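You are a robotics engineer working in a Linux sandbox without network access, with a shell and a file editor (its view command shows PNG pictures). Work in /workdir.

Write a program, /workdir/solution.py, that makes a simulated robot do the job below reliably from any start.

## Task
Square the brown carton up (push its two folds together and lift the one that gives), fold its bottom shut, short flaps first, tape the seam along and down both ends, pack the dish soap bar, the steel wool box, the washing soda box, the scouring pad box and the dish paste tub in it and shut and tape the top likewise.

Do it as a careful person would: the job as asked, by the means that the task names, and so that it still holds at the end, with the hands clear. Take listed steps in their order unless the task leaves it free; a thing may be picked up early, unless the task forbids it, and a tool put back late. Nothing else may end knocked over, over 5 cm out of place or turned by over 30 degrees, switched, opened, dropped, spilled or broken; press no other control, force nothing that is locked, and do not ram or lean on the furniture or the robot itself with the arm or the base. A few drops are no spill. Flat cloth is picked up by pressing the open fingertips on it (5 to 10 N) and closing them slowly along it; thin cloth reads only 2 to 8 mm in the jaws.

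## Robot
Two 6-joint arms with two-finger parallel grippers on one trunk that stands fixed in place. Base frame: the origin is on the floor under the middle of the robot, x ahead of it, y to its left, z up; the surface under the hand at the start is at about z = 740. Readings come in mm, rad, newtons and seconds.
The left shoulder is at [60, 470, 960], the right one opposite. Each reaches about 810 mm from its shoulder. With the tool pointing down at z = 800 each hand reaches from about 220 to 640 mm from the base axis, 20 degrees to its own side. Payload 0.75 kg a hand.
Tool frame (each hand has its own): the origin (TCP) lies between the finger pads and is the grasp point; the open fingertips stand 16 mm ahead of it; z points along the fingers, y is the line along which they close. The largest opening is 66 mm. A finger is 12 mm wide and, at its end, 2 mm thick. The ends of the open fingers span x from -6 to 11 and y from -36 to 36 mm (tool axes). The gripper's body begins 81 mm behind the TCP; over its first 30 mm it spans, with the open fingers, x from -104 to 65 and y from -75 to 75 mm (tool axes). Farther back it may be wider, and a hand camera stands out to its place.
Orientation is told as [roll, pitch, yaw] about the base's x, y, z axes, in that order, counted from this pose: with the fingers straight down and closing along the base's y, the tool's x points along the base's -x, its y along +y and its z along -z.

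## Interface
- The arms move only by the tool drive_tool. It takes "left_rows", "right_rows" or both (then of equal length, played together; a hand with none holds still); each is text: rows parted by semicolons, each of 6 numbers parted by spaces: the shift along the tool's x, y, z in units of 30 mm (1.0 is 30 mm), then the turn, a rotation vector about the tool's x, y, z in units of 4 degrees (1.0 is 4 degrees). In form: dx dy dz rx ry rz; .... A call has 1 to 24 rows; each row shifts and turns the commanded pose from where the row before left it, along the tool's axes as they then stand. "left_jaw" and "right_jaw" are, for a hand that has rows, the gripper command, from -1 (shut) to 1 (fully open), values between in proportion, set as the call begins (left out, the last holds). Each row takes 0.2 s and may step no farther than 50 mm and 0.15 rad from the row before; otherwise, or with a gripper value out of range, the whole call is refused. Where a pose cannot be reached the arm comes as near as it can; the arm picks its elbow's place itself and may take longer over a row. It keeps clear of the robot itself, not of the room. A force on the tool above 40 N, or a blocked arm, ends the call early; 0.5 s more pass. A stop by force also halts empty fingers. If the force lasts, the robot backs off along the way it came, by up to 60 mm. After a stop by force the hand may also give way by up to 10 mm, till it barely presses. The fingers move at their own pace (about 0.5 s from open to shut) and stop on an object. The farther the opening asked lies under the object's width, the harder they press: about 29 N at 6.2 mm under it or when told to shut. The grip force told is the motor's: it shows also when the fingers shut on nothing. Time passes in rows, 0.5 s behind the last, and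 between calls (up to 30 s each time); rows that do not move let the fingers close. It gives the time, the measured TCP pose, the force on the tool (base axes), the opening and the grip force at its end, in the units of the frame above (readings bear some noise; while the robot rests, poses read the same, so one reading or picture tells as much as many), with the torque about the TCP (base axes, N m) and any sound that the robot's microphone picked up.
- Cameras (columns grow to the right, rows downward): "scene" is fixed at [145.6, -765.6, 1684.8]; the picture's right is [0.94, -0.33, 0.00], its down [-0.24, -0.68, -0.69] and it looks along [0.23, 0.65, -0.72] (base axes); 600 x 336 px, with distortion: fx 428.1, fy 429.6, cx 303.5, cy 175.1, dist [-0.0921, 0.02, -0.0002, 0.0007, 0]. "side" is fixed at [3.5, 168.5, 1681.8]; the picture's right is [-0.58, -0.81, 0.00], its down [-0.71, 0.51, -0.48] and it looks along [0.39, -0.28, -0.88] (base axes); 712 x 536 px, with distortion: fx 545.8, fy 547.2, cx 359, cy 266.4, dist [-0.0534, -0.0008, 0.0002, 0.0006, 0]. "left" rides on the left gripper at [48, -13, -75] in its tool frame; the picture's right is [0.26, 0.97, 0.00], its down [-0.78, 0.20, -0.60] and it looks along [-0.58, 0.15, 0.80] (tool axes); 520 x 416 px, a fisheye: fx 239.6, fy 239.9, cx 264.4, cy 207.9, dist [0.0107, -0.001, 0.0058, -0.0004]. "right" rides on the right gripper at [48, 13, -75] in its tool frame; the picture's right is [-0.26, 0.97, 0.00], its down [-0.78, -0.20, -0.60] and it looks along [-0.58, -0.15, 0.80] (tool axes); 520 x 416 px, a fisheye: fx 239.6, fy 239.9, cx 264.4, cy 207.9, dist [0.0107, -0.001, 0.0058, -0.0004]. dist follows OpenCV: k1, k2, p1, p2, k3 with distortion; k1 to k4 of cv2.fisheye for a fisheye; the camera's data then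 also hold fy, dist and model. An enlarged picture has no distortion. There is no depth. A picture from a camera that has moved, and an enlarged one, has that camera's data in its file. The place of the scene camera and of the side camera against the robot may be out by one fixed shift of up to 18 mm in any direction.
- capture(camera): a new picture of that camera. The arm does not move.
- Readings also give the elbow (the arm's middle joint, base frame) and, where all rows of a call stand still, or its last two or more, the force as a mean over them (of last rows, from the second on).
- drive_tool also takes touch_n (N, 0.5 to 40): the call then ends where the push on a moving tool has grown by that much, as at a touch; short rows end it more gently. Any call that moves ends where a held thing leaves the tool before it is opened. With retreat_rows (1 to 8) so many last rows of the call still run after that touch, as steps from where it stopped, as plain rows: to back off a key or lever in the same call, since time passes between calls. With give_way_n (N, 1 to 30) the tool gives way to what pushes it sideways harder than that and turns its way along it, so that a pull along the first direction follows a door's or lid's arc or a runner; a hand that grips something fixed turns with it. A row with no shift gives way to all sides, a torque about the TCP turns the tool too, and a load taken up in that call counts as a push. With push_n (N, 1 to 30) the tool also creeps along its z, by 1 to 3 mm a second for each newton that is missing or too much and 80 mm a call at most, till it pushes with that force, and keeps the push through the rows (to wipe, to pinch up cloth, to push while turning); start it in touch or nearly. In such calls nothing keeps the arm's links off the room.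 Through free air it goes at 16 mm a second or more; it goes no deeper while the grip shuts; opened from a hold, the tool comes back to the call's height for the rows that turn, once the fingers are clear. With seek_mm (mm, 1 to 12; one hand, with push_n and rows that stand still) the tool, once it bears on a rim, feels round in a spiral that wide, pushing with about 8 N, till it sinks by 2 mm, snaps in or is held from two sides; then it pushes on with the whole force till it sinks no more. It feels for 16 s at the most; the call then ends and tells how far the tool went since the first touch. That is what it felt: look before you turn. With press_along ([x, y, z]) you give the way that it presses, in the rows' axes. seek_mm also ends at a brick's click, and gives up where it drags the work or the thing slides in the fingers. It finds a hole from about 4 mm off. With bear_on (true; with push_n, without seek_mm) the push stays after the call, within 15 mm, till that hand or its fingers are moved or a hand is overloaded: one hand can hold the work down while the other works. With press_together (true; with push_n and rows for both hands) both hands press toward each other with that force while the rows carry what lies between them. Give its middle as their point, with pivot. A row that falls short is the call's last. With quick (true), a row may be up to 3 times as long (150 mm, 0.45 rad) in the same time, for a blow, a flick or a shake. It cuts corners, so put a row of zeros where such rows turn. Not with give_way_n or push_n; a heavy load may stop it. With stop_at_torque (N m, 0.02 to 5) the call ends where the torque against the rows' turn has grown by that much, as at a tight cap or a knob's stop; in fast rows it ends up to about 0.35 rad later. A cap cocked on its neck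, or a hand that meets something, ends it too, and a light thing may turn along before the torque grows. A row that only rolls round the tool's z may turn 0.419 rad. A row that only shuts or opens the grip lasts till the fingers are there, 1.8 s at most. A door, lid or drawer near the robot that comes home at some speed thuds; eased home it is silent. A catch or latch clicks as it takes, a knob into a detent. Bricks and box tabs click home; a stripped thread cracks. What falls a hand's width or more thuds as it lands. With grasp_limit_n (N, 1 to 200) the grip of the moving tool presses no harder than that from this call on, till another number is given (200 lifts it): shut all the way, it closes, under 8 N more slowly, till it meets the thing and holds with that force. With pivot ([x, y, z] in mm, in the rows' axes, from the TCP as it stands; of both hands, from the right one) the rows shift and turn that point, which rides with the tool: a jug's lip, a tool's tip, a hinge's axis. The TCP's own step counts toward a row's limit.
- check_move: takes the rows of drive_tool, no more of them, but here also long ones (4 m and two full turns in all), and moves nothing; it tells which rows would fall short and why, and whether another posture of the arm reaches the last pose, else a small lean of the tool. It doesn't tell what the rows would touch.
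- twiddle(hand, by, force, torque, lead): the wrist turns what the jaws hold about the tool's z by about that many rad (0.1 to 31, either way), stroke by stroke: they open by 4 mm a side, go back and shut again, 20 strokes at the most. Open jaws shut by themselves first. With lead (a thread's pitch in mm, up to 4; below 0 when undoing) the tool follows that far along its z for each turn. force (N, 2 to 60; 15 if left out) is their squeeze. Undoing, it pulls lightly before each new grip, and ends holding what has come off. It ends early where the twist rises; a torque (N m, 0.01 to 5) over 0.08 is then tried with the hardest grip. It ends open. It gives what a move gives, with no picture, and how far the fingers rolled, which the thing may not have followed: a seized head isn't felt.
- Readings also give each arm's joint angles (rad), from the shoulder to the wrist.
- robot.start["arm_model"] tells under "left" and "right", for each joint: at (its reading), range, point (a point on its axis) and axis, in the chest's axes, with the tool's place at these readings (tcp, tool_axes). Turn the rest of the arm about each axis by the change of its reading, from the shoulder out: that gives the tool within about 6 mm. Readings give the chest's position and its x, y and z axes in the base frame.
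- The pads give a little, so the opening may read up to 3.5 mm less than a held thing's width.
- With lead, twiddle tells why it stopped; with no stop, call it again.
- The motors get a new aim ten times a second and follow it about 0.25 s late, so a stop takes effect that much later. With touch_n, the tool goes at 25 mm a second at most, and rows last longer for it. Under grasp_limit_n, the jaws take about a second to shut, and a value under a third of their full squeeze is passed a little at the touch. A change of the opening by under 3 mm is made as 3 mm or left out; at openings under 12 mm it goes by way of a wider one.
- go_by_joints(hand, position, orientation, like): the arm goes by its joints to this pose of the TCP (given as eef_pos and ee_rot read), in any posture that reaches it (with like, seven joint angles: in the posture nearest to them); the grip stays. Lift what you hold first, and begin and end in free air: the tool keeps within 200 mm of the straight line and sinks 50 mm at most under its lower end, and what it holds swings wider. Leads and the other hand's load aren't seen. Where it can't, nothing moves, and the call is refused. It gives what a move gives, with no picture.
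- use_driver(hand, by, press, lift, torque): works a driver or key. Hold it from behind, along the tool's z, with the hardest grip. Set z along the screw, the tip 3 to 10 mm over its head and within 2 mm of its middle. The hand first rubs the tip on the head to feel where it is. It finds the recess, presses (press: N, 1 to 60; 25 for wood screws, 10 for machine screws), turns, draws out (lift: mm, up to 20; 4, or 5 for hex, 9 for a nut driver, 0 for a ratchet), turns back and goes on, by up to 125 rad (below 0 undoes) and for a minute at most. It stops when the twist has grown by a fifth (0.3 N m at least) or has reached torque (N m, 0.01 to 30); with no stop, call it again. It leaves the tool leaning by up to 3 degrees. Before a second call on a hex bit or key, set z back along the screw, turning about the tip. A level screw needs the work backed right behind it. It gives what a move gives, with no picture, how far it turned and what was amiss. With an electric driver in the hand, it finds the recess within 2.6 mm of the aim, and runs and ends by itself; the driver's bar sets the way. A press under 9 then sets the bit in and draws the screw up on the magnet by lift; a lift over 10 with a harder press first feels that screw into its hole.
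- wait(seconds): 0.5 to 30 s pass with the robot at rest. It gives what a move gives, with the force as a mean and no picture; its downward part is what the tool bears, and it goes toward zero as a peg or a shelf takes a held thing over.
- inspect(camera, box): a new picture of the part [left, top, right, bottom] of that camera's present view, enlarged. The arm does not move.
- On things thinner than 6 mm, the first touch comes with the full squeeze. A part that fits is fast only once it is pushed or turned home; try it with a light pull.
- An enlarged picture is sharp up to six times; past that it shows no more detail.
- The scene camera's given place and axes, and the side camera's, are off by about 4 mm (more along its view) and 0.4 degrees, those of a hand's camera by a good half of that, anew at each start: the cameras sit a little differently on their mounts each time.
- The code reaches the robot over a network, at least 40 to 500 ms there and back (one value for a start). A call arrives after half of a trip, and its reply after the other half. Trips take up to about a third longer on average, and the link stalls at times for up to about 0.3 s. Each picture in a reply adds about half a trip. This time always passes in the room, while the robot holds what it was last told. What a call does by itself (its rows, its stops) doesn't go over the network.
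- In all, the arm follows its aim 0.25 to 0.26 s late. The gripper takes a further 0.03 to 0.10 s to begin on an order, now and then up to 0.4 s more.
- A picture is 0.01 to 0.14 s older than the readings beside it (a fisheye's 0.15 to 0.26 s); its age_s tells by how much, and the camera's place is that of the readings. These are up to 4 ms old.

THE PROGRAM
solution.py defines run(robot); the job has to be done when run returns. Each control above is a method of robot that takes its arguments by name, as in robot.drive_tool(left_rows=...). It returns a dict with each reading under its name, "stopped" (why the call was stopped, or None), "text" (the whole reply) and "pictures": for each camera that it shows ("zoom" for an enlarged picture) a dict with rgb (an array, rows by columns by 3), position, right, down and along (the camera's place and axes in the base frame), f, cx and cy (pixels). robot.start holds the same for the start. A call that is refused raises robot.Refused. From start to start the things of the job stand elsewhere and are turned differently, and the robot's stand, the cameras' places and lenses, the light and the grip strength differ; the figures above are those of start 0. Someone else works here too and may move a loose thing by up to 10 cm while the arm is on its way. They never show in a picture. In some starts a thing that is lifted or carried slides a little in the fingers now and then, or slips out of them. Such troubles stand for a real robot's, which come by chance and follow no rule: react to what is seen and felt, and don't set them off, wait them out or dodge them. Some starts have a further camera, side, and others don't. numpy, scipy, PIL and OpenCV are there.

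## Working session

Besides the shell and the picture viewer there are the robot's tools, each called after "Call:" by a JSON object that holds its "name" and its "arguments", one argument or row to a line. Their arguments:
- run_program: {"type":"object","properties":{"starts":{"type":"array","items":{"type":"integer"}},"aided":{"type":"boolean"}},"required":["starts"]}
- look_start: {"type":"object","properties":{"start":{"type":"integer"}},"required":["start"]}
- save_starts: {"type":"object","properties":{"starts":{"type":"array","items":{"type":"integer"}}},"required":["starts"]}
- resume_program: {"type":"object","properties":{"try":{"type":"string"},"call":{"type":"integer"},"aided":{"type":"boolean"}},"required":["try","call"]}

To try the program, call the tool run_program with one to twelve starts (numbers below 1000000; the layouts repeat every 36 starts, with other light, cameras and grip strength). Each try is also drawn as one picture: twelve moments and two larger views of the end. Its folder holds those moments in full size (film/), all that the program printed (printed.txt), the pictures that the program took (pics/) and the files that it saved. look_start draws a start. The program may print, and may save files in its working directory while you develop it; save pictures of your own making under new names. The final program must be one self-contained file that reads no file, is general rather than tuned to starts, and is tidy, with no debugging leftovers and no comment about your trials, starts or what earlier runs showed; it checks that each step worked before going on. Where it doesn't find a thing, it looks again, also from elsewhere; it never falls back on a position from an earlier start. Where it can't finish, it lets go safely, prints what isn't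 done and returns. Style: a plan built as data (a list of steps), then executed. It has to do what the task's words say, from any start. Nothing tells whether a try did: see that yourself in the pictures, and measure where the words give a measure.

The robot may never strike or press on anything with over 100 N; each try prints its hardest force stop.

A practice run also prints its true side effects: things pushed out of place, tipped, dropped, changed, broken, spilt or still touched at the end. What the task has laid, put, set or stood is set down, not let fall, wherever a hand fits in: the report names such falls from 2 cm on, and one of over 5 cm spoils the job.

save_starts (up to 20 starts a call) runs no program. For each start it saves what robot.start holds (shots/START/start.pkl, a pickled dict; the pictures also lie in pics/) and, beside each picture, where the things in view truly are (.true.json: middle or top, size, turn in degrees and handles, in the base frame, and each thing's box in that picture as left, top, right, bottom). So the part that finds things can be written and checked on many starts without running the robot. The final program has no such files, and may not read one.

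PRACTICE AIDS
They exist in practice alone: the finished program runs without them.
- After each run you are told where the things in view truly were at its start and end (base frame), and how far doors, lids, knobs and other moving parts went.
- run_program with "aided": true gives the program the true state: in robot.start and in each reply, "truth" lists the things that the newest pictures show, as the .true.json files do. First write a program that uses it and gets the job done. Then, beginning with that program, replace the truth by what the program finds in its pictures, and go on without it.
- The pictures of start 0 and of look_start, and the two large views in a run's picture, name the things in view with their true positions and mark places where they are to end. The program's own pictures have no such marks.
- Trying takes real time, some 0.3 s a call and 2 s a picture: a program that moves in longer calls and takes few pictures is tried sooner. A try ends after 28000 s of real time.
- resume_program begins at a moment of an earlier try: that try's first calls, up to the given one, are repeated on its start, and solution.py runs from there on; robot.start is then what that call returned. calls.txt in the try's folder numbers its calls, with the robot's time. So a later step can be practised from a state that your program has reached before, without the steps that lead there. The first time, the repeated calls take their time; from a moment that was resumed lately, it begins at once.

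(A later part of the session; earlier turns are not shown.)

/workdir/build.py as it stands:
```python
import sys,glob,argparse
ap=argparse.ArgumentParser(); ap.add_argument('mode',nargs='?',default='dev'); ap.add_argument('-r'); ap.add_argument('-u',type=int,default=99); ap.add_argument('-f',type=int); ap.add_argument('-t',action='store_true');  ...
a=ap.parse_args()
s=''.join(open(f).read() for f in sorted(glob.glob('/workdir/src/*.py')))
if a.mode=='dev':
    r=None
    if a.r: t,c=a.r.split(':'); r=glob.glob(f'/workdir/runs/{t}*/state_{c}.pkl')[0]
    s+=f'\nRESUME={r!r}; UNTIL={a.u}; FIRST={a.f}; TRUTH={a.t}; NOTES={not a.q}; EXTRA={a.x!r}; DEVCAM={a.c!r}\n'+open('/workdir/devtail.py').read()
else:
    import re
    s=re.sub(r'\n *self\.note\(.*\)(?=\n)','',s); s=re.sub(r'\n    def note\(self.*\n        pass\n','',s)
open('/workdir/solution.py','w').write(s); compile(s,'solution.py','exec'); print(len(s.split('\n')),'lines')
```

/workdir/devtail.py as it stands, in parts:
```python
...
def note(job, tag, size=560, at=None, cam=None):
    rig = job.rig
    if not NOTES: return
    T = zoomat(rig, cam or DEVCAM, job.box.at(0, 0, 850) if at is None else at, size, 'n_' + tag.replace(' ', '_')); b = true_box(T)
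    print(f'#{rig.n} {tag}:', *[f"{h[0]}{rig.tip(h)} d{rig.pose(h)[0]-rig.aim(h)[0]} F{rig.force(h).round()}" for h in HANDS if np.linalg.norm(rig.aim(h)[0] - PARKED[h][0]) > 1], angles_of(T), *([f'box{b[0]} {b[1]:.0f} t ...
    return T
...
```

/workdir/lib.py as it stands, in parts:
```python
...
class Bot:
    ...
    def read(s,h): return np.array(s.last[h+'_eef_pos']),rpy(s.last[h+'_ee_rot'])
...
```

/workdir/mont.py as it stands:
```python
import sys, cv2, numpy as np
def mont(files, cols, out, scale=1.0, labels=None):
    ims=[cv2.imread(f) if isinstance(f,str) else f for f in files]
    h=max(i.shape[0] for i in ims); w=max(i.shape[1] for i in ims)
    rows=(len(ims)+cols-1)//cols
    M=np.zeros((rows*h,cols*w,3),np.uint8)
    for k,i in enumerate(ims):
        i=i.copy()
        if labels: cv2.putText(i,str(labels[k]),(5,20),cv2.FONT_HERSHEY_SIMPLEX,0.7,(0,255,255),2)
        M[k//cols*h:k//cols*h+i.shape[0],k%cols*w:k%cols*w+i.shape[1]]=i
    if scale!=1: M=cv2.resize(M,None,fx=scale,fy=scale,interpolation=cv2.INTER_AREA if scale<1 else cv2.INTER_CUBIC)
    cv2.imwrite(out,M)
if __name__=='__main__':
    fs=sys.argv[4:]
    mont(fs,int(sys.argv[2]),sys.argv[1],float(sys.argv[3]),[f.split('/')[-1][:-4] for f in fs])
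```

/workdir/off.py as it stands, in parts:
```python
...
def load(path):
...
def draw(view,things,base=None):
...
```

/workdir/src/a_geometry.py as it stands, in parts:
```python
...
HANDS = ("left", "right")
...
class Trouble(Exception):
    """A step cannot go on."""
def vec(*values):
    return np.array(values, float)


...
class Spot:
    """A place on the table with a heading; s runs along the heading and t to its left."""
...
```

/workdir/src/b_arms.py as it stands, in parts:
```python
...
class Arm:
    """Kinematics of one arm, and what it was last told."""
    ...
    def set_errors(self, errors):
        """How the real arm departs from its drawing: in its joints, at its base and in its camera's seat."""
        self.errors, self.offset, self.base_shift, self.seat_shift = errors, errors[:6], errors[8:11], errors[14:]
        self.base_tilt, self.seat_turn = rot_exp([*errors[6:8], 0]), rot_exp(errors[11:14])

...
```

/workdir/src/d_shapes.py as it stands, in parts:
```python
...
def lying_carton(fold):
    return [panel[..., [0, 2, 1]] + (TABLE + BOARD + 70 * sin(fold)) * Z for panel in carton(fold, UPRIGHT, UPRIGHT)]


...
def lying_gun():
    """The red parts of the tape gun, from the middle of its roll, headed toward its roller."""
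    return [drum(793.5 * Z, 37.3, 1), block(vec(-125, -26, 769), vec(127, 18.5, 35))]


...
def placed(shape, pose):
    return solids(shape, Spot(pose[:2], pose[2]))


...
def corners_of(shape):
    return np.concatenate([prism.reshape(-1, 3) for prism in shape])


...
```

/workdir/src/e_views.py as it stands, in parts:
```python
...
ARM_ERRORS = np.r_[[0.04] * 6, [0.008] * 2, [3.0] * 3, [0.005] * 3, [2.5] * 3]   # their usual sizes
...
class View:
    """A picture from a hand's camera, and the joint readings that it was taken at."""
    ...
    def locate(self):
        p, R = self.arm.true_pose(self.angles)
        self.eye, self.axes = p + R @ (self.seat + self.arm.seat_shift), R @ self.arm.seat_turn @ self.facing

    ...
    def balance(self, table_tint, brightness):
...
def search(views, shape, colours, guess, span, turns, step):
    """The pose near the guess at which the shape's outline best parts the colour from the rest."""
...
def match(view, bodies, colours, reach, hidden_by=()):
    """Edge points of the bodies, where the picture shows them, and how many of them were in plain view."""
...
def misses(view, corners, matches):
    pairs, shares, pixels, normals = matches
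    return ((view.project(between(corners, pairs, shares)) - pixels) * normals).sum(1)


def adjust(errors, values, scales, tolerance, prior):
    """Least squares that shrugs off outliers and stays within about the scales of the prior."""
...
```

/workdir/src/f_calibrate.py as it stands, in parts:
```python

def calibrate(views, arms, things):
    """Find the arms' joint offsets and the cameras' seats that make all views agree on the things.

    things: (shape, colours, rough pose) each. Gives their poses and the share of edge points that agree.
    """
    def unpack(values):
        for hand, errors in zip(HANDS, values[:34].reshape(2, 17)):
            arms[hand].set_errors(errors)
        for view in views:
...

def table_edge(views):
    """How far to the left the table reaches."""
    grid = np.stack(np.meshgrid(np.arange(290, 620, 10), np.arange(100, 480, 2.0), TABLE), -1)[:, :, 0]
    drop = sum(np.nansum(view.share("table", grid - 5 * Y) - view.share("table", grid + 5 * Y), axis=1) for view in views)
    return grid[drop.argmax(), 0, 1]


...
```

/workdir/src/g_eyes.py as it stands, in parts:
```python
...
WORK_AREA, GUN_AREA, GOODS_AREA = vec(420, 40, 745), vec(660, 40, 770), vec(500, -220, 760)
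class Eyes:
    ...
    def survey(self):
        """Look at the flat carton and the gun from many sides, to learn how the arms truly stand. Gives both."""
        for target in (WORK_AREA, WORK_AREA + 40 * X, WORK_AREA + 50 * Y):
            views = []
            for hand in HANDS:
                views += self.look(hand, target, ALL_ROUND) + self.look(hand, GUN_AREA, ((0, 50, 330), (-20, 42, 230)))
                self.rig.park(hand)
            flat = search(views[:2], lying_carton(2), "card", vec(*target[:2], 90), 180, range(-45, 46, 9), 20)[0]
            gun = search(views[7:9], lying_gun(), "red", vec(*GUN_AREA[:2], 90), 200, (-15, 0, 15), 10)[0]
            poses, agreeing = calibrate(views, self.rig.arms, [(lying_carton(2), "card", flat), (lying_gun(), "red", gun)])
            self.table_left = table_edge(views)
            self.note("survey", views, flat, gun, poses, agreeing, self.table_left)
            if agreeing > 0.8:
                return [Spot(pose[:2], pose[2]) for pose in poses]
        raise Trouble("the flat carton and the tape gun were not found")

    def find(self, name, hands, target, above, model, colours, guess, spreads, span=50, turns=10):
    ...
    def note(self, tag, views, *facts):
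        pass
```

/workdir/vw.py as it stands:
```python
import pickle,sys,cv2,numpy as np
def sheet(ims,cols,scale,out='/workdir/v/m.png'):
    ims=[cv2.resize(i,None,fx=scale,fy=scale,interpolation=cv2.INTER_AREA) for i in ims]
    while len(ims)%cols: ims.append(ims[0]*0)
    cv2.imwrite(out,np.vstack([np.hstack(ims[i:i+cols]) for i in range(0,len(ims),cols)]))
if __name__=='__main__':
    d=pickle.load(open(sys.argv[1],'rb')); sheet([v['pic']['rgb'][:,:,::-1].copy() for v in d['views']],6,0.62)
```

Call:
{"name": "run_program", "arguments": {
  "starts": [20],
  "aided": true
}}

```text
start 20: the program ran to its end; ended at 278 s after 125 calls; force stops 0; side effects: none; picture: runs/063_start20/film.png
truly, at the start (base frame, mm): brown carton middle [441.0, 70.0, 742.0], turned -90.0 degrees; dish soap bar middle [344.0, -255.0, 755.0], turned -88.0 degrees; brown carton inside top [396.0, 70.0, 813.0], turned -90.0 degrees; steel wool box middle [425.0, -255.0, 760.0], turned -92.0 degrees; washing soda box middle [506.0, -255.0, 758.0], turned -89.0 degrees; scouring pad box middle [587.0, -255.0, 759.0], turned -91.0 degrees; dish paste tub middle [650.0, -343.0, 759.0], turned -104.0 degrees; brown carton left wall middle [441.0, 100.0, 748.0], turned to 2.0 degrees (shut 90.0, open 0.0); brown carton left bottom flap middle [359.0, 100.0, 748.0], turned to 0.0 degrees (shut 90.0, open 0.0); folded blue t-shirt middle [461.0, -424.0, 770.0], turned -89.0 degrees; brown carton front bottom flap middle [355.0, 70.0, 742.0], turned to 0.0 degrees (shut 90.0, open 0.0); folded cream t-shirt middle [467.0, -419.0, 750.0], turned -91.0 degrees; brown carton left top flap middle [523.0, 100.0, 748.0], turned to 0.0 degrees (shut 90.0, open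 0.0); brown carton front top flap middle [527.0, 70.0, 742.0], turned to 0.0 degrees (shut 90.0, open 0.0); brown carton back wall middle [441.0, -70.0, 751.0], turned to 178.0 degrees (shut 90.0, open 0.0); brown carton back bottom flap middle [355.0, -70.0, 751.0], turned to 0.0 degrees (shut 90.0, open 0.0)
truly, at the end (base frame, mm): brown carton middle [308.0, 27.0, 861.0], turned -89.0 degrees; dish soap bar middle [344.0, -255.0, 755.0], turned -88.0 degrees; brown carton inside top [379.0, 28.0, 906.0], turned -89.0 degrees; steel wool box middle [425.0, -255.0, 760.0], turned -92.0 degrees; washing soda box middle [506.0, -255.0, 758.0], turned -89.0 degrees; scouring pad box middle [587.0, -255.0, 759.0], turned -91.0 degrees; dish paste tub middle [650.0, -343.0, 759.0], turned -104.0 degrees; brown carton left wall middle [379.0, 128.0, 861.0], turned to 89.0 degrees (shut 90.0, open 0.0); brown carton left bottom flap middle [378.0, 93.0, 909.0], turned to 89.2 degrees (shut 90.0, open 0.0); folded blue t-shirt middle [461.0, -424.0, 770.0], turned -89.0 degrees; brown carton right wall middle [381.0, -75.0, 861.0], turned to 89.0 degrees (shut 90.0, open 0.0); brown carton front bottom flap middle [308.0, 27.0, 948.0], turned to 0.6 degrees (shut 90.0, open 0.0); brown carton right bottom flap middle [381.0, -40.0, 909.0], turned to 89.3 degrees (shut 90.0, open 0.0); brown carton left top flap middle [379.0, 128.0, 779.0], turned to -0.0 degrees (shut 90.0, open 0.0); folded cream t-shirt middle [467.0, -419.0, 750.0], turned -91.0 degrees; brown carton back bottom flap middle [451.0, 26.0, 948.0], turned to 0.9 degrees (shut 90.0, open 0.0)
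truly, parts that move: brown carton left wall turns from 90 (shut) to 0 (open) degrees: 2 at the start, 2 to 135 on the way, 89 at the end; brown carton left bottom flap turns from 90 (shut) to 0 (open) degrees: 0 at the start, 0 to 147.6 on the way, 89.2 at the end; brown carton front bottom flap turns from 90 (shut) to 0 (open) degrees: 0 at the start, 0 to 0.6 on the way, 0.6 at the end; brown carton left top flap turns from 90 (shut) to 0 (open) degrees: 0 at the start, 0 to 0 on the way, -0 at the end; brown carton front top flap turns from 90 (shut) to 0 (open) degrees: 0 at the start, 0 to 1.4 on the way, 0.9 at the end; brown carton back wall turns from 90 (shut) to 0 (open) degrees: 178 at the start, 45 to 178 on the way, 91 at the end; brown carton back bottom flap turns from 90 (shut) to 0 (open) degrees: 0 at the start, -9.1 to 0.9 on the way, 0.9 at the end; brown carton right bottom flap turns from 90 (shut) to 0 (open) degrees: -0 at the start, -0 to 147.8 on the way, 89.3 at the end
61]] 0.81 228.0
   eyes #47 washing soda box: [670.55, -134.29, 88.22] 0.64
   eyes #47 dish paste tub: [648.53, -341.86, -0.18] 0.74
   eyes #47 scouring pad box: [587.01, -255.0, 267.47] 0.76
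   eyes #47 steel wool box: [426.37, -254.32, 267.63] 0.85
   eyes #47 dish soap bar: [345.34, -253.61, 271.9] 0.7
== 0 look the table over done at call 48 t=101
   eyes #59 flat carton: [409.03, 27.11, 89.39] 1.02 358
== 1 line the flat carton up done at call 59 t=126
== 2 draw the tape gun nearer done at call 59 t=126
#64 opened: l[415.4 198.7 741. ] d[ 4.6 12.9  1.9] F[-12.  21.  14.] r[ 413.  -147.2  764. ] d[  5.7 -14.5  -7.6] F[ -0. -14.  -4.] Kw=169 Lw=11 box[412.5  24.5 756.5] 90 tilt0
#67 up: l[415.5 141.5 743. ] d[5.2 8.1 2. ] F[-3. 13.  7.] r[414.1 -57.7 881.3] d[ 5.5  8.3 31.8] F[-6. -5. 20.] Kw=84 Lw=96 Rw=96 box[412.5  41.  816.5] 89 tilt2
#73 handed over: l[408.2 -16.5 888.3] d[-0.6 -5.5 20.9] F[-1. -0. 16.] r[ 405.2 -216.8  993. ] d[-1.3 -0.   4.2] F[ 6.  4. -0.] Kw=87 Lw=93 Rw=93 box[412.   39.5 813.5] 89 tilt0
#75 over: l[409.9  72.5 847.9] d[ 0.  -6.1 14.1] F[ 6. -8.  6.] r[ 404.4 -217.9  993.1] d[-2.1 -1.   4.4] F[ 6.  3. -1.] Kw=45 Lw=135 Rw=135 box[413.   82.5 793. ] 90 tilt0
   eyes #85 squared carton: [413.45, 32.95, 89.09, 92.09] 0.96 359
== 3 square the carton up done at call 85 t=196
#93 pinched: l[320.1  50.1 890.2] d[ 2.3 -4.3  4.8] F[-1.  1.  6.] Kw=90 Kb=-9 Lw=90 Rw=90 box[415.5  29.  814. ] 89 tilt0
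#95 swung: l[448.8  49.1 976.2] d[ 1.9 -0.8  1.6] F[-8.  7. -4.] Kw=91 Lw=89 Rw=89 box[380.  29. 878.] 90 tilt87
#97 down: l[449.1  48.4 958.5] d[ 2.2 -1.3  5.9] F[ 4. -3.  8.] Kw=91 Lw=89 Rw=89 box[377.5  28.5 863.5] 90 tilt90
   eyes #106 standing carton: [378.4, 26.4, 89.95, 0.74, -1.3, -0.03, -0.03] 0.92 597
== 4 stand it bottom up done at call 106 t=233
#112 30: l[379.5 115.4 939.9] d[ 1.   2.6 -0.7] F[-6. 10.  3.] r[381.  -59.2 940.6] d[ 2.7  0.8 -0. ] F[ -6. -12.   1.] Kw=92 Lb=26 Rb=27 Lw=88 Rw=88 box[378.5  26.5 861. ] 91 tilt90
#114 90: l[379.8  93.8 908.3] d[ 1.3  1.5 -2.7] F[-7.  8.  4.] r[380.7 -38.1 911. ] d[ 2.3  1.3 -0.1] F[-2. -3.  4.] Kw=91 Lb=92 Rb=86 Lw=89 Rw=89 box[379.   26.5 861. ] 91 tilt90
#116 over: l[381.3 107.2 879.6] d[ 2.7  1.4 -0.2] F[  4. -15.   9.] r[380.6 -53.6 877.4] d[ 2.3 -0.5 -2.3] F[ 7. 18.  5.] Kw=91 Lb=148 Rb=148 Lw=89 Rw=89 box[379.5  26.  861. ] 91 tilt90
   eyes #125 standing carton: [381.09, 26.41, 90.17, 0.85, 88.76, 0.63, 89.02] 0.92 455
== 5 fold the short bottom flaps done at call 125 t=278
```

```bash
cd /workdir && head -12 runs/063_start20/printed.txt | cut -c1-400; cat > sv.py <<'EOF'
# offline access to a run's seen.pkl
exec(open('/workdir/off.py').read())
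def seen(run):
    d=pickle.load(open(glob.glob(f'/workdir/runs/{run}*/seen.pkl')[0],'rb')); arms={h:Arm(h,d['start']) for h in HANDS}; V=[]
    for v in d['views']: arms[v['hand']].set_errors(v['errors'])
    for v in d['views']:
        w=View(arms[v['hand']],v['angles'],v['pic']); w.balance(v['table'][:2],np.exp(v['table'][2]/1.2)-8); V.append(w)
    return d,arms,V
EOF
cat > /tmp/t13.py <<'EOF'
exec(open('/workdir/sv.py').read())
d,arms,V=seen('063'); f=d['finds'][0]; P=f[3][2]
sheet([draw(V[i],[(placed(lying_carton(2),P[0]),'card'),(placed(lying_gun(),P[1]),'red')]) for i in f[2]]+[draw(V[i],[]) for i in d['finds'][1][2]],6,0.31)
EOF
python3 /tmp/t13.py
```

```text
   eyes #39 survey: [420.0, 0.0, 90.0] [470.0, -100.0, 90.0] [[441.54, 0.97, 89.73], [491.68, -152.16, 85.61]] 0.81 228.0
   eyes #47 washing soda box: [670.55, -134.29, 88.22] 0.64
   eyes #47 dish paste tub: [648.53, -341.86, -0.18] 0.74
   eyes #47 scouring pad box: [587.01, -255.0, 267.47] 0.76
   eyes #47 steel wool box: [426.37, -254.32, 267.63] 0.85
   eyes #47 dish soap bar: [345.34, -253.61, 271.9] 0.7
== 0 look the table over done at call 48 t=101
   eyes #59 flat carton: [409.03, 27.11, 89.39] 1.02 358
== 1 line the flat carton up done at call 59 t=126
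== 2 draw the tape gun nearer done at call 59 t=126
#64 opened: l[415.4 198.7 741. ] d[ 4.6 12.9  1.9] F[-12.  21.  14.] r[ 413.  -147.2  764. ] d[  5.7 -14.5  -7.6] F[ -0. -14.  -4.] Kw=169 Lw=11 box[412.5  24.5 756.5] 90 tilt0
#67 up: l[415.5 141.5 743. ] d[5.2 8.1 2. ] F[-3. 13.  7.] r[414.1 -57.7 881.3] d[ 5.5  8.3 31.8] F[-6. -5. 20.] Kw=84 Lw=96 Rw=96 box[412.5  41.  816.5] 89 tilt2
```

View /workdir/v/m.png

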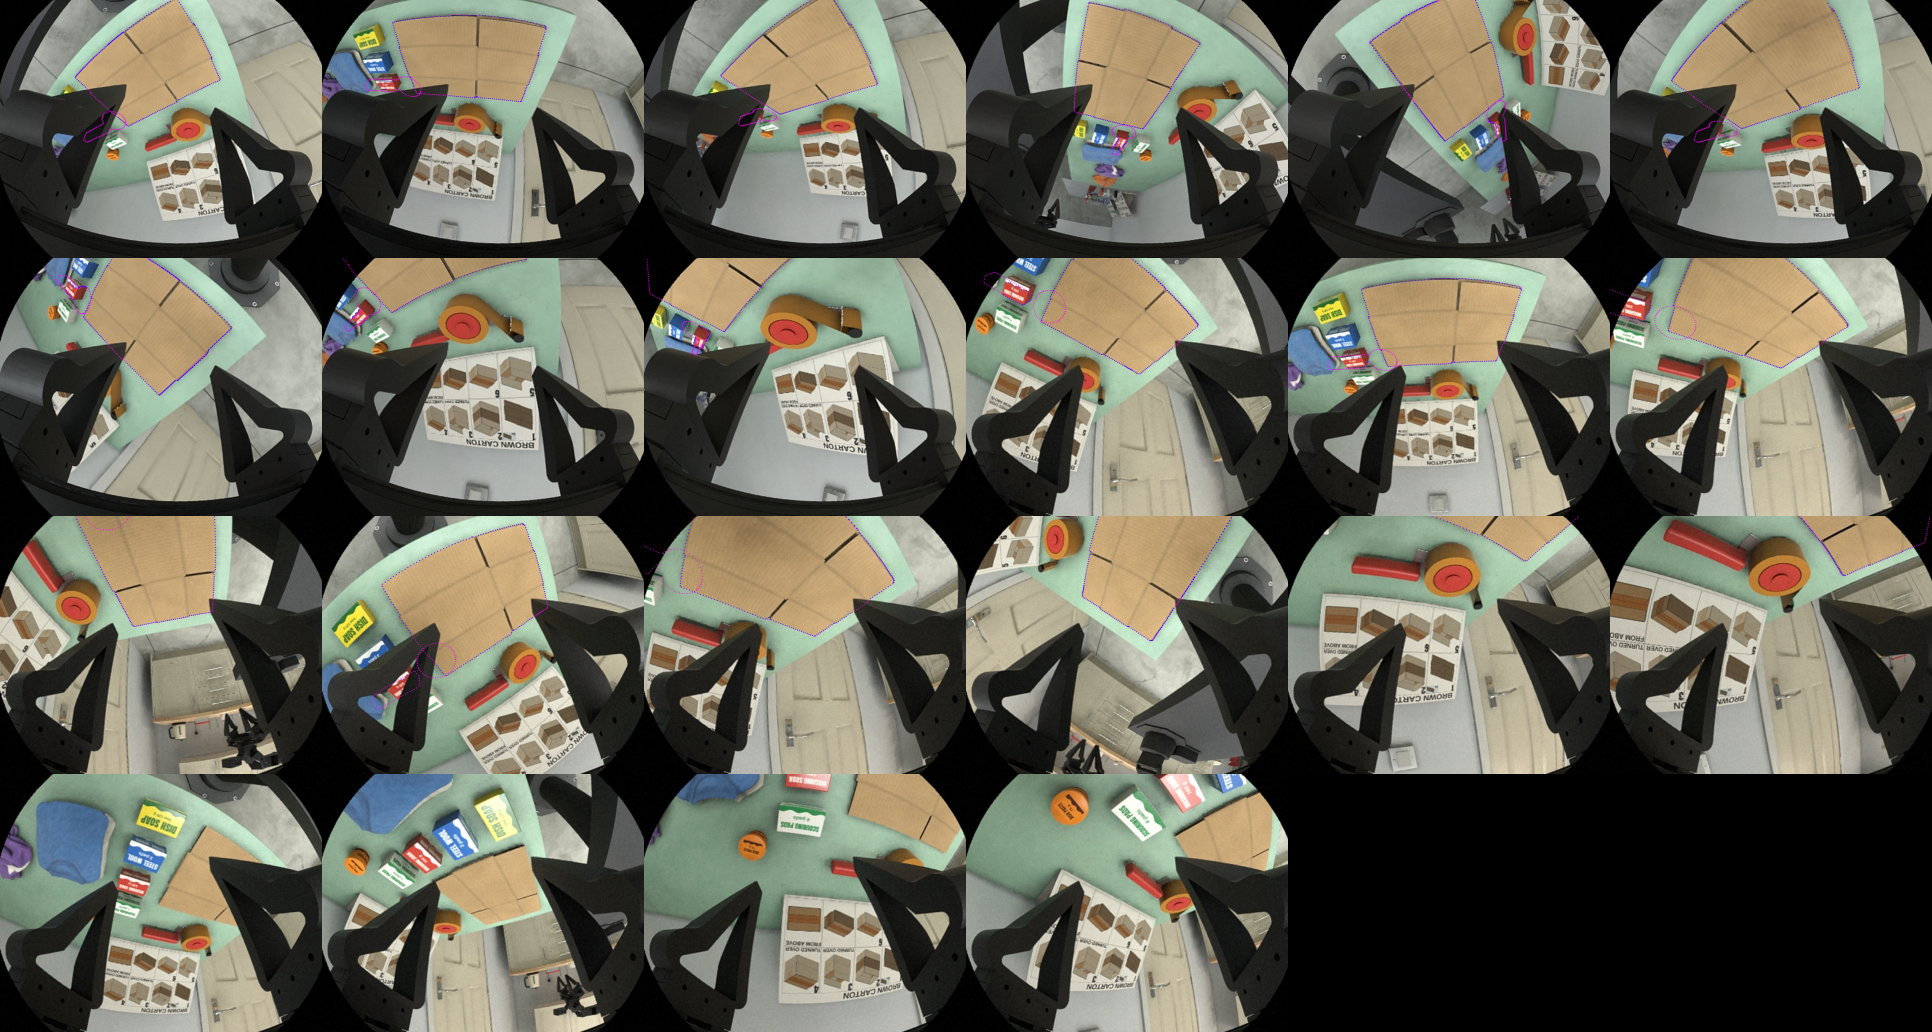

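```bash
cd /workdir && python3 - <<'EOF'
s=open('src/f_calibrate.py').read()
a=s.index('def calibrate'); b=s.index('def table_edge')
s=s[:a]+'''def calibrate(views, arms, things, rough):
    """Find the errors of the arms that make all views agree on the things, each (shape, colours, pose).

    Gives their poses, and the least share of a thing's edge points that agree.
    """
    def unpack(values):
        for hand, errors in zip(HANDS, values[:34].reshape(2, 17)):
            arms[hand].set_errors(errors)
        for view in views:
            view.locate()
        return [placed(shape, pose) for (shape, _, _), pose in zip(things, values[34:].reshape(-1, 3))]

    def errors(values):
        corners = [corners_of(bodies) for bodies in unpack(values)]
        return np.concatenate([misses(view, corners[k], matches) for view, k, matches, _ in matched])

    def roughly(view, shape, colours, pose):
        pose, score = search([view], shape, colours, pose, 63, (-8, -4, 0, 4, 8), 7)
        return [part[:999 * (score > 0.2)] for part in match(view, placed(shape, pose), colours, 10)[0]]

    poses = np.concatenate([pose for _, _, pose in things])
    values, prior = np.r_[arms["left"].errors, arms["right"].errors, poses], np.r_[np.zeros(34), poses]
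    scales = np.r_[np.tile(ARM_ERRORS, 2), np.tile([50, 50, 10], len(things))]
    if rough:
        matched = [(view, k, roughly(view, *thing), 0) for view in views for k, thing in enumerate(things)]
        values = adjust(errors, values, scales, 5, prior)
    for reach in (10, 5) if rough else (10, 5, 3):
        matched = [(view, k, *match(view, bodies, things[k][1], reach)) for k, bodies in enumerate(unpack(values)) for view in views]
        values = adjust(errors, values, scales, reach / 3, prior)
    tally = np.zeros((len(things), 2))
    corners = [corners_of(bodies) for bodies in unpack(values)]
    for view, k, matches, count in matched:
        tally[k] += (abs(misses(view, corners[k], matches)) < 2.5).sum(), count + 1
    return values[34:].reshape(-1, 3), (tally[:, 0] / tally[:, 1]).min()


'''+s[b:]
open('src/f_calibrate.py','w').write(s)
s=open('src/g_eyes.py').read()
a=s.index('            flat = search('); b=s.index('        raise Trouble("the flat carton and')
s=s[:a]+'''            flat = search(views[:2], lying_carton(2), "card", vec(*target[:2], 90), 180, range(-45, 46, 9), 20)[0]
            (flat,), _ = calibrate(views, arms, [(lying_carton(2), "card", flat)], rough=True)
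            gun = search(views, lying_gun(), "red", vec(*GUN_AREA[:2], 90), 220, (-20, -10, 0, 10, 20), 10)[0]
            poses, agreeing = calibrate(views, arms, [(lying_carton(2), "card", flat), (lying_gun(), "red", gun)], rough=False)
            self.table_left = table_edge(views)
            self.note("survey", views, flat, gun, poses, agreeing, self.table_left)
            if agreeing > 0.65:
                return [Spot(pose[:2], pose[2]) for pose in poses]
'''+s[b:]
s=s.replace('''        for target in (WORK_AREA,''','''        arms = self.rig.arms
        for target in (WORK_AREA,''').replace('((0, 50, 330), (-20, 42, 230))','((0, 50, 330), (25, 45, 250))')
open('src/g_eyes.py','w').write(s)
EOF
cat > /tmp/t14.py <<'EOF'
exec(open('/workdir/sv.py').read())
for s in ('063',20,41,24,87):
    if s=='063': d,arms,V=seen('063'); V=V[:18]
    else: d,arms,V=load(f'runs/062_start{s}/views.pkl'); V=[v for v in V if v.tag!='items']
    for a in arms.values(): a.set_errors(np.zeros(17))
    for v in V: v.locate()
    t0=time.time(); views=V
    flat = search(views[:2], lying_carton(2), "card", vec(420,40, 90), 180, range(-45, 46, 9), 20)[0]
    (flat,), a0 = calibrate(views, arms, [(lying_carton(2), "card", flat)], rough=True); t1=time.time()
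    gun = search(views, lying_gun(), "red", vec(*GUN_AREA[:2], 90), 220, (-20, -10, 0, 10, 20), 10)[0]; t2=time.time()
    poses, agreeing = calibrate(views, arms, [(lying_carton(2), "card", flat), (lying_gun(), "red", gun)], rough=False)
    print(s,flat,a0,gun,poses.ravel(),agreeing,t1-t0,t2-t1,time.time()-t2)
EOF
python3 /tmp/t14.py
```

```text
063 [441.5   0.2  89.7] 1.0 [650.  10.  90.] [442.9  -0.1  89.8 652.2  14.4  89.5] 0.9331532748143146 6.608052968978882 1.580007553100586 4.262700796127319
20 [440.8  -1.8  89.8] 1.000965250965251 [650.  10.  90.] [442.   -1.7  89.8 651.2  12.9  89.4] 0.9521857923497268 6.582148313522339 1.4941258430480957 4.10703444480896
41 [439.9 -14.6  87.9] 0.9961389961389961 [700.   0. 100.] [440.1 -15.1  87.8 716.7   4.8  93.5] 0.9302649930264993 6.887231349945068 1.7148590087890625 4.343248128890991
24 [321.4 138.5  94.8] 0.9892008639308856 [580. 190. 100.] [321.  138.1  95.  594.1 196.4  93.4] 0.9714111922141119 6.147760629653931 1.5671675205230713 4.0687575340271
87 [458.3 111.7 101.9] 0.9928924598269468 [660. 140.  90.] [459.9 110.9 101.8 667.7 144.   89.5] 0.9342969776609724 6.324130296707153 1.5367083549499512 4.019900321960449
```

```bash
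cd /workdir && python3 - <<'EOF'
s=open('build.py').read()
s=s.replace("ap.add_argument('-x');","ap.add_argument('-x'); ap.add_argument('-n',type=int,default=0);").replace("NOTES={not a.q};","NOTES={not a.q}; NOTEFROM={a.n};")
open('build.py','w').write(s)
s=open('devtail.py').read()
s=s.replace("    if not NOTES: return\n","    if not NOTES or getattr(job, 'step', 99) < NOTEFROM: return\n").replace("        try:\n            action(","        job.step = index\n        try:\n            action(")
open('devtail.py','w').write(s)
EOF
python3 build.py -n 6
```

```text
1330 lines
```

Call:
{"name": "run_program", "arguments": {
  "starts": [20],
  "aided": true
}}

```text
start 20: the program ran to its end; ended at 385 s after 176 calls; force stops 0; side effects: ct gun is still touched; picture: runs/064_start20/film.png
truly, at the start (base frame, mm): brown carton middle [441.0, 70.0, 742.0], turned -90.0 degrees; dish soap bar middle [344.0, -255.0, 755.0], turned -88.0 degrees; brown carton inside top [396.0, 70.0, 813.0], turned -90.0 degrees; steel wool box middle [425.0, -255.0, 760.0], turned -92.0 degrees; washing soda box middle [506.0, -255.0, 758.0], turned -89.0 degrees; scouring pad box middle [587.0, -255.0, 759.0], turned -91.0 degrees; dish paste tub middle [650.0, -343.0, 759.0], turned -104.0 degrees; brown carton left wall middle [441.0, 100.0, 748.0], turned to 2.0 degrees (shut 90.0, open 0.0); brown carton left bottom flap middle [359.0, 100.0, 748.0], turned to 0.0 degrees (shut 90.0, open 0.0); folded blue t-shirt middle [461.0, -424.0, 770.0], turned -89.0 degrees; brown carton front bottom flap middle [355.0, 70.0, 742.0], turned to 0.0 degrees (shut 90.0, open 0.0); folded cream t-shirt middle [467.0, -419.0, 750.0], turned -91.0 degrees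; brown carton left top flap middle [523.0, 100.0, 748.0], turned to 0.0 degrees (shut 90.0, open 0.0); brown carton front top flap middle [527.0, 70.0, 742.0], turned to 0.0 degrees (shut 90.0, open 0.0); brown carton back wall middle [441.0, -70.0, 751.0], turned to 178.0 degrees (shut 90.0, open 0.0); brown carton back bottom flap middle [355.0, -70.0, 751.0], turned to 0.0 degrees (shut 90.0, open 0.0)
truly, at the end (base frame, mm): brown carton middle [295.0, -104.0, 861.0], turned -27.0 degrees; dish soap bar middle [344.0, -255.0, 755.0], turned -88.0 degrees; brown carton inside top [328.0, -40.0, 906.0], turned -27.0 degrees; steel wool box middle [425.0, -255.0, 760.0], turned -92.0 degrees; washing soda box middle [506.0, -255.0, 758.0], turned -89.0 degrees; scouring pad box middle [587.0, -255.0, 759.0], turned -91.0 degrees; dish paste tub middle [650.0, -343.0, 759.0], turned -104.0 degrees; brown carton back wall middle [365.0, 22.0, 861.0], turned to 92.0 degrees (shut 90.0, open 0.0); brown carton back bottom flap middle [364.0, 21.0, 948.0], turned to 2.1 degrees (shut 90.0, open 0.0); brown carton right bottom flap middle [389.0, -70.0, 909.0], turned to 89.0 degrees (shut 90.0, open 0.0); brown carton right wall middle [421.0, -87.0, 861.0], turned to 88.0 degrees (shut 90.0, open 0.0); red tape gun middle [511.0, -206.0, 976.0], turned -106.0 degrees; brown carton back top flap middle [365.0, 22.0, 775.0], turned to 0.3 degrees (shut 90.0, open 0.0); brown carton left bottom flap middle [271.0, -12.0, 909.0], turned to 89.1 degrees (shut 90.0, open 0.0); brown carton front bottom flap middle [307.0, -80.0, 936.0], turned to 48.7 degrees (shut 90.0, open 0.0); brown carton right top flap middle [421.0, -88.0, 779.0], turned to -0.0 degrees (shut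 90.0, open 0.0)
truly, parts that move: brown carton left wall turns from 90 (shut) to 0 (open) degrees: 2 at the start, 2 to 135 on the way, 88 at the end; brown carton left bottom flap turns from 90 (shut) to 0 (open) degrees: 0 at the start, 0 to 147.5 on the way, 89.1 at the end; brown carton front bottom flap turns from 90 (shut) to 0 (open) degrees: 0 at the start, -1.6 to 87.8 on the way, 48.7 at the end; brown carton left top flap turns from 90 (shut) to 0 (open) degrees: 0 at the start, 0 to 0 on the way, -0 at the end; brown carton front top flap turns from 90 (shut) to 0 (open) degrees: 0 at the start, 0 to 1.3 on the way, 0.2 at the end; brown carton back wall turns from 90 (shut) to 0 (open) degrees: 178 at the start, 45 to 178 on the way, 92 at the end; brown carton back bottom flap turns from 90 (shut) to 0 (open) degrees: 0 at the start, -9.4 to 2.3 on the way, 2.1 at the end; brown carton right bottom flap turns from 90 (shut) to 0 (open) degrees: -0 at the start, -0 to 147.6 on the way, 89 at the end
 0.72
== 0 look the table over done at call 48 t=103
   eyes #59 flat carton: [408.7, 22.58, 89.04] 1.01 358
== 1 line the flat carton up done at call 59 t=128
== 2 draw the tape gun nearer done at call 59 t=128
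   eyes #81 squared carton: [408.38, 27.88, 88.88, 92.24] 0.96 362
== 3 square the carton up done at call 81 t=197
   eyes #98 standing carton: [378.55, 27.24, 90.52, 0.32, -1.12, -1.09, 0.56] 0.93 604
== 4 stand it bottom up done at call 98 t=233
   eyes #114 standing carton: [379.18, 24.46, 90.91, 1.05, 90.98, -0.31, 87.29] 0.9 448
== 5 fold the short bottom flaps done at call 114 t=277
   eyes #117 tape gun: [651.96, 14.16, 89.6] 0.98 121
#123 hooked: r[ 675.7 -153.8  774.4] d[1.5 0.3 2.4] F[-5. -2.  3.] Kw=91 Lb=89 Lw=89 Rw=89 box[377.5  26.  861. ] 91 tilt90
#125 swung: r[ 575.9 -145.3  770.3] d[ 3.1 -1.  -1.7] F[ 9.  4. -5.] Kw=91 Rb=89 Lw=89 Rw=89 box[377.5  26.  861. ] 91 tilt90
   eyes #130 tape gun: [644.16, 18.78, 65.44] 0.99 116
== 6 lay the tape gun ready done at call 130 t=308
#138 turned: r[333.7 -28.1 952.9] d[-0.1  0.5  0.8] F[-7. -8. -3.] Kw=93 Lb=89 Rb=89 Lw=87 Rw=87 box[369.5  31.  863.5] 145 tilt91
== 7 turn the carton done at call 138 t=320
#145 left folded: l[445.9  55.9 909.6] d[20.6 24.3 -5. ] F[10. 13. 26.] r[331.9 -33.2 947.5] d[-1.7 -4.1 -2.5] F[ -6. -10.  14.] Kw=93 Fb=7 Lb=89 Rb=89 Lw=87 Rw=87 box[365.5  22.5 861. ] 145 tilt90
#153 right folded: l[422.   44.6 872.2] d[ -2.4  12.1 -42.2] F[-1.  1.  1.] r[332.1  19.1 891.7] d[ -1.   -3.1 -22.9] F[0. 4. 7.] Kw=93 Fb=86 Lb=113 Rb=89 Lw=87 Rw=87 box[333.  -38.5 865. ] 148 tilt85
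#156 held: l[401.7   7.2 880.4] d[ -2.2   7.8 -33.2] F[-2.  2.  1.] r[ 302.6  -20.1 1003.1] d[ -0.7   0.  -10.2] F[3. 7. 0.] Kw=92 Fb=49 Lb=89 Rb=89 Lw=88 Rw=88 box[330.5 -40.5 861. ] 153 tilt90
== 8 fold the long bottom flaps done at call 156 t=352
   eyes #159 tape gun: [644.32, 18.65, 65.39] 0.99 116
#169 gripped: l[401.4   8.4 877.4] d[ -2.5   9.  -36.2] F[-2.  2.  0.] r[617.4 -95.3 760.6] d[-3.  -0.6 -6.4] F[10.  5. -1.] Kw=92 Fb=49 Lb=89 Rb=89 Rw=88 box[330. -41. 861.] 153 tilt90
#172 lifted: l[401.2   8.8 876.4] d[ -2.7   9.3 -37.2] F[-1.  1.  1.] r[ 531.4 -211.5 1057.5] d[ 1.3 -1.5 -2.5] F[10.  3. -5.] Kw=92 Fb=49 Lb=89 Rb=89 Rw=88 box[330. -41. 861.] 153 tilt90
#176 plumb: l[401.2   8.9 876. ] d[ -2.7   9.4 -37.6] F[-1.  2.  2.] r[ 530.6 -212.  1057.9] d[ 0.5 -2.  -2.1] F[ 7.  2. -6.] Kw=92 Fb=49 Lb=89 Rb=89 Rw=88 box[330. -41. 861.] 153 tilt90
== 9 take the tape gun done at call 176 t=385
```

```bash
cd /workdir; ls runs/064_start20/*.png
```

```text
runs/064_start20/123_n_hooked.png
runs/064_start20/125_n_swung.png
runs/064_start20/138_n_turned.png
runs/064_start20/145_n_left_folded.png
runs/064_start20/153_n_right_folded.png
runs/064_start20/156_n_held.png
runs/064_start20/169_n_gripped.png
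runs/064_start20/172_n_lifted.png
runs/064_start20/176_n_plumb.png
runs/064_start20/film.png
```

```bash
cd /workdir && ls -l --time-style=full-iso runs/064_start20/ | awk '{print $7,$9,$5}' | sort | cut -c1-8,19-; for d in runs/06[0-3]*; do echo $d $(stat -c %y $d/printed.txt | cut -c12-19) $(stat -c %w $d | cut -c12-19); done; ls -l --time-style=full-iso runs/064_start20/pics | awk '{print $7,$9}' | sort | cut -c1-8,19- | grep png | awk 'NR%4==0' | tr '\n' ' '; head -30 runs/064_start20/calls.txt | cut -c1-150; python3 mont.py v/m.png 3 0.75 runs/064_start20/1*_n_*.png
```

```text
  
00:00:00 calls.txt 3743
00:00:00 film.png 1366643
14:36:56 solution.py 65399
14:41:07 state_48.pkl 3067409
14:42:00 state_59.pkl 3067532
14:44:16 state_81.pkl 3067566
14:46:00 state_98.pkl 3067692
14:48:05 state_114.pkl 3067772
14:48:42 123_n_hooked.png 548565
14:48:56 125_n_swung.png 542951
14:49:23 state_130.pkl 3068060
14:49:51 138_n_turned.png 489568
14:49:51 state_138.pkl 3071238
14:50:25 145_n_left_folded.png 504664
14:51:03 153_n_right_folded.png 506616
14:51:20 156_n_held.png 500878
14:51:20 state_156.pkl 3071229
14:51:31 seen.pkl 21924716
14:51:56 169_n_gripped.png 538897
14:52:22 172_n_lifted.png 543635
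14:52:36 pics 4096
14:52:36 176_n_plumb.png 542434
14:52:36 printed.txt 2910
14:52:36 state_176.pkl 3071431
14:53:33 film 4096
runs/060_start20 13:39:49 13:39:33
runs/062_start20 13:48:40 13:46:33
runs/062_start24 13:48:42 13:46:29
runs/062_start41 13:48:53 13:46:28
runs/062_start87 13:48:57 13:46:33
runs/063_start20 14:33:20 14:20:34
00:00:00 000_side.png 00:00:00 011_left.png 00:00:00 021_left.png 00:00:00 032_right.png 00:00:00 042_right.png 00:00:00 053_right.png 00:00:00 073_right.png 00:00:00 121_right.png 00:00:00 151_zoom.png 00:00:00 175_zoom.png 00:00:00 201_zoom.png 1 2.4 s drive_tool
2 5.2 s drive_tool
3 5.3 s capture
4 7.6 s drive_tool
5 7.7 s capture
6 9.9 s drive_tool
7 10.0 s capture
8 12.3 s drive_tool
9 12.4 s capture
10 15.3 s drive_tool
11 15.3 s capture
12 19.1 s drive_tool
13 19.1 s capture
14 22.4 s drive_tool
15 22.6 s capture
16 25.7 s drive_tool
17 25.7 s capture
18 27.6 s drive_tool
19 27.7 s capture
20 31.0 s drive_tool
21 34.2 s drive_tool
22 34.3 s capture
23 36.5 s drive_tool
24 36.6 s capture
25 38.9 s drive_tool
26 39.0 s capture
27 41.3 s drive_tool
28 41.3 s capture
29 45.4 s drive_tool
30 45.5 s capture
```

View /workdir/v/m.png

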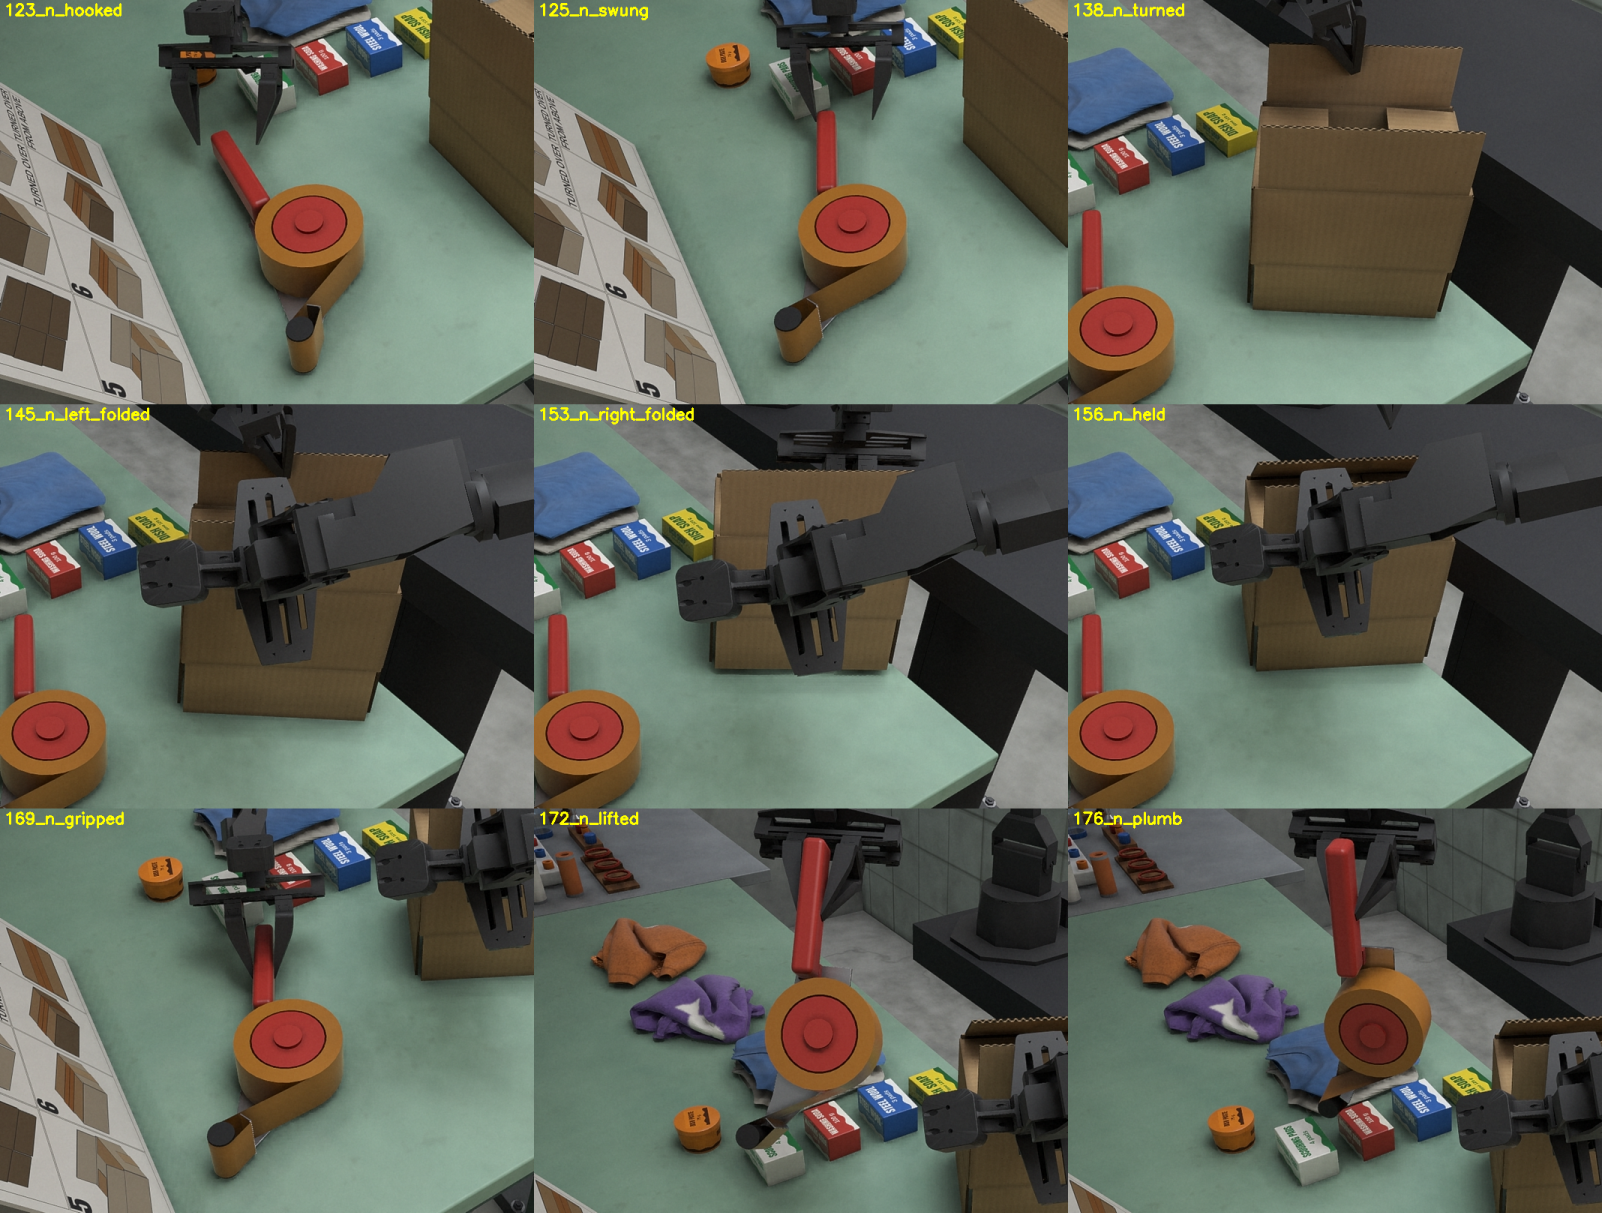

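```bash
cd /workdir && ls runs/064_start20/pics | grep png | tr '\n' ' ' | cut -c1-1500; echo; ls -l --time-style=full-iso runs/056_start20/ runs/055_start20 runs/054_start20| awk '{print $7,$9,$5}' | sort | cut -c1-8,19- | grep -v png; grep == runs/05[456]_start20/printed.txt
```

```text
000_left.png 000_right.png 000_scene.png 000_side.png 004_left.png 006_left.png 008_left.png 011_left.png 013_left.png 016_left.png 018_left.png 021_left.png 023_left.png 027_right.png 030_right.png 032_right.png 034_right.png 037_right.png 039_right.png 042_right.png 044_right.png 047_right.png 051_right.png 053_right.png 056_right.png 058_right.png 069_left.png 073_right.png 098_left.png 101_right.png 118_left.png 121_right.png 136_left.png 140_right.png 143_right.png 151_zoom.png 153_zoom.png 157_right.png 167_zoom.png 175_zoom.png 184_zoom.png 187_zoom.png 189_right.png 201_zoom.png 205_zoom.png 209_zoom.png 

  
  
  
  
  
  
  
  
00:00:00 calls.txt 1422
00:00:00 calls.txt 1471
00:00:00 calls.txt 4041
13:08:14 solution.py 28200
13:08:59 state_46.pkl 3059837
13:09:54 state_60.pkl 3059974
13:10:17 pics 4096
13:10:17 printed.txt 1519
13:10:17 state_72.pkl 3060199
13:10:45 film 4096
13:11:41 solution.py 28211
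13:12:36 printed.txt 461
13:12:49 film 4096
13:13:51 solution.py 28308
13:13:58 state_2.pkl 3059862
13:14:20 state_8.pkl 3059951
13:15:58 state_29.pkl 3059853
13:16:50 state_48.pkl 3059808
13:17:43 state_61.pkl 3059951
13:18:05 pics 4096
13:18:06 printed.txt 2207
13:18:06 state_70.pkl 3060075
13:18:48 film 4096
runs/054_start20/printed.txt:== 3 stand it bottom up done at call 46 t=102
runs/054_start20/printed.txt:== 4 fold the short bottom flaps done at call 60 t=135
runs/054_start20/printed.txt:== 5 turn the carton done at call 72 t=151
runs/056_start20/printed.txt:== 0 look the table over done at call 2 t=2
runs/056_start20/printed.txt:== 1 line the flat carton up done at call 8 t=17
runs/056_start20/printed.txt:== 2 square the carton up done at call 29 t=75
runs/056_start20/printed.txt:== 3 stand it bottom up done at call 48 t=104
runs/056_start20/printed.txt:== 4 fold the short bottom flaps done at call 61 t=135
runs/056_start20/printed.txt:== 5 turn the carton done at call 70 t=149
```

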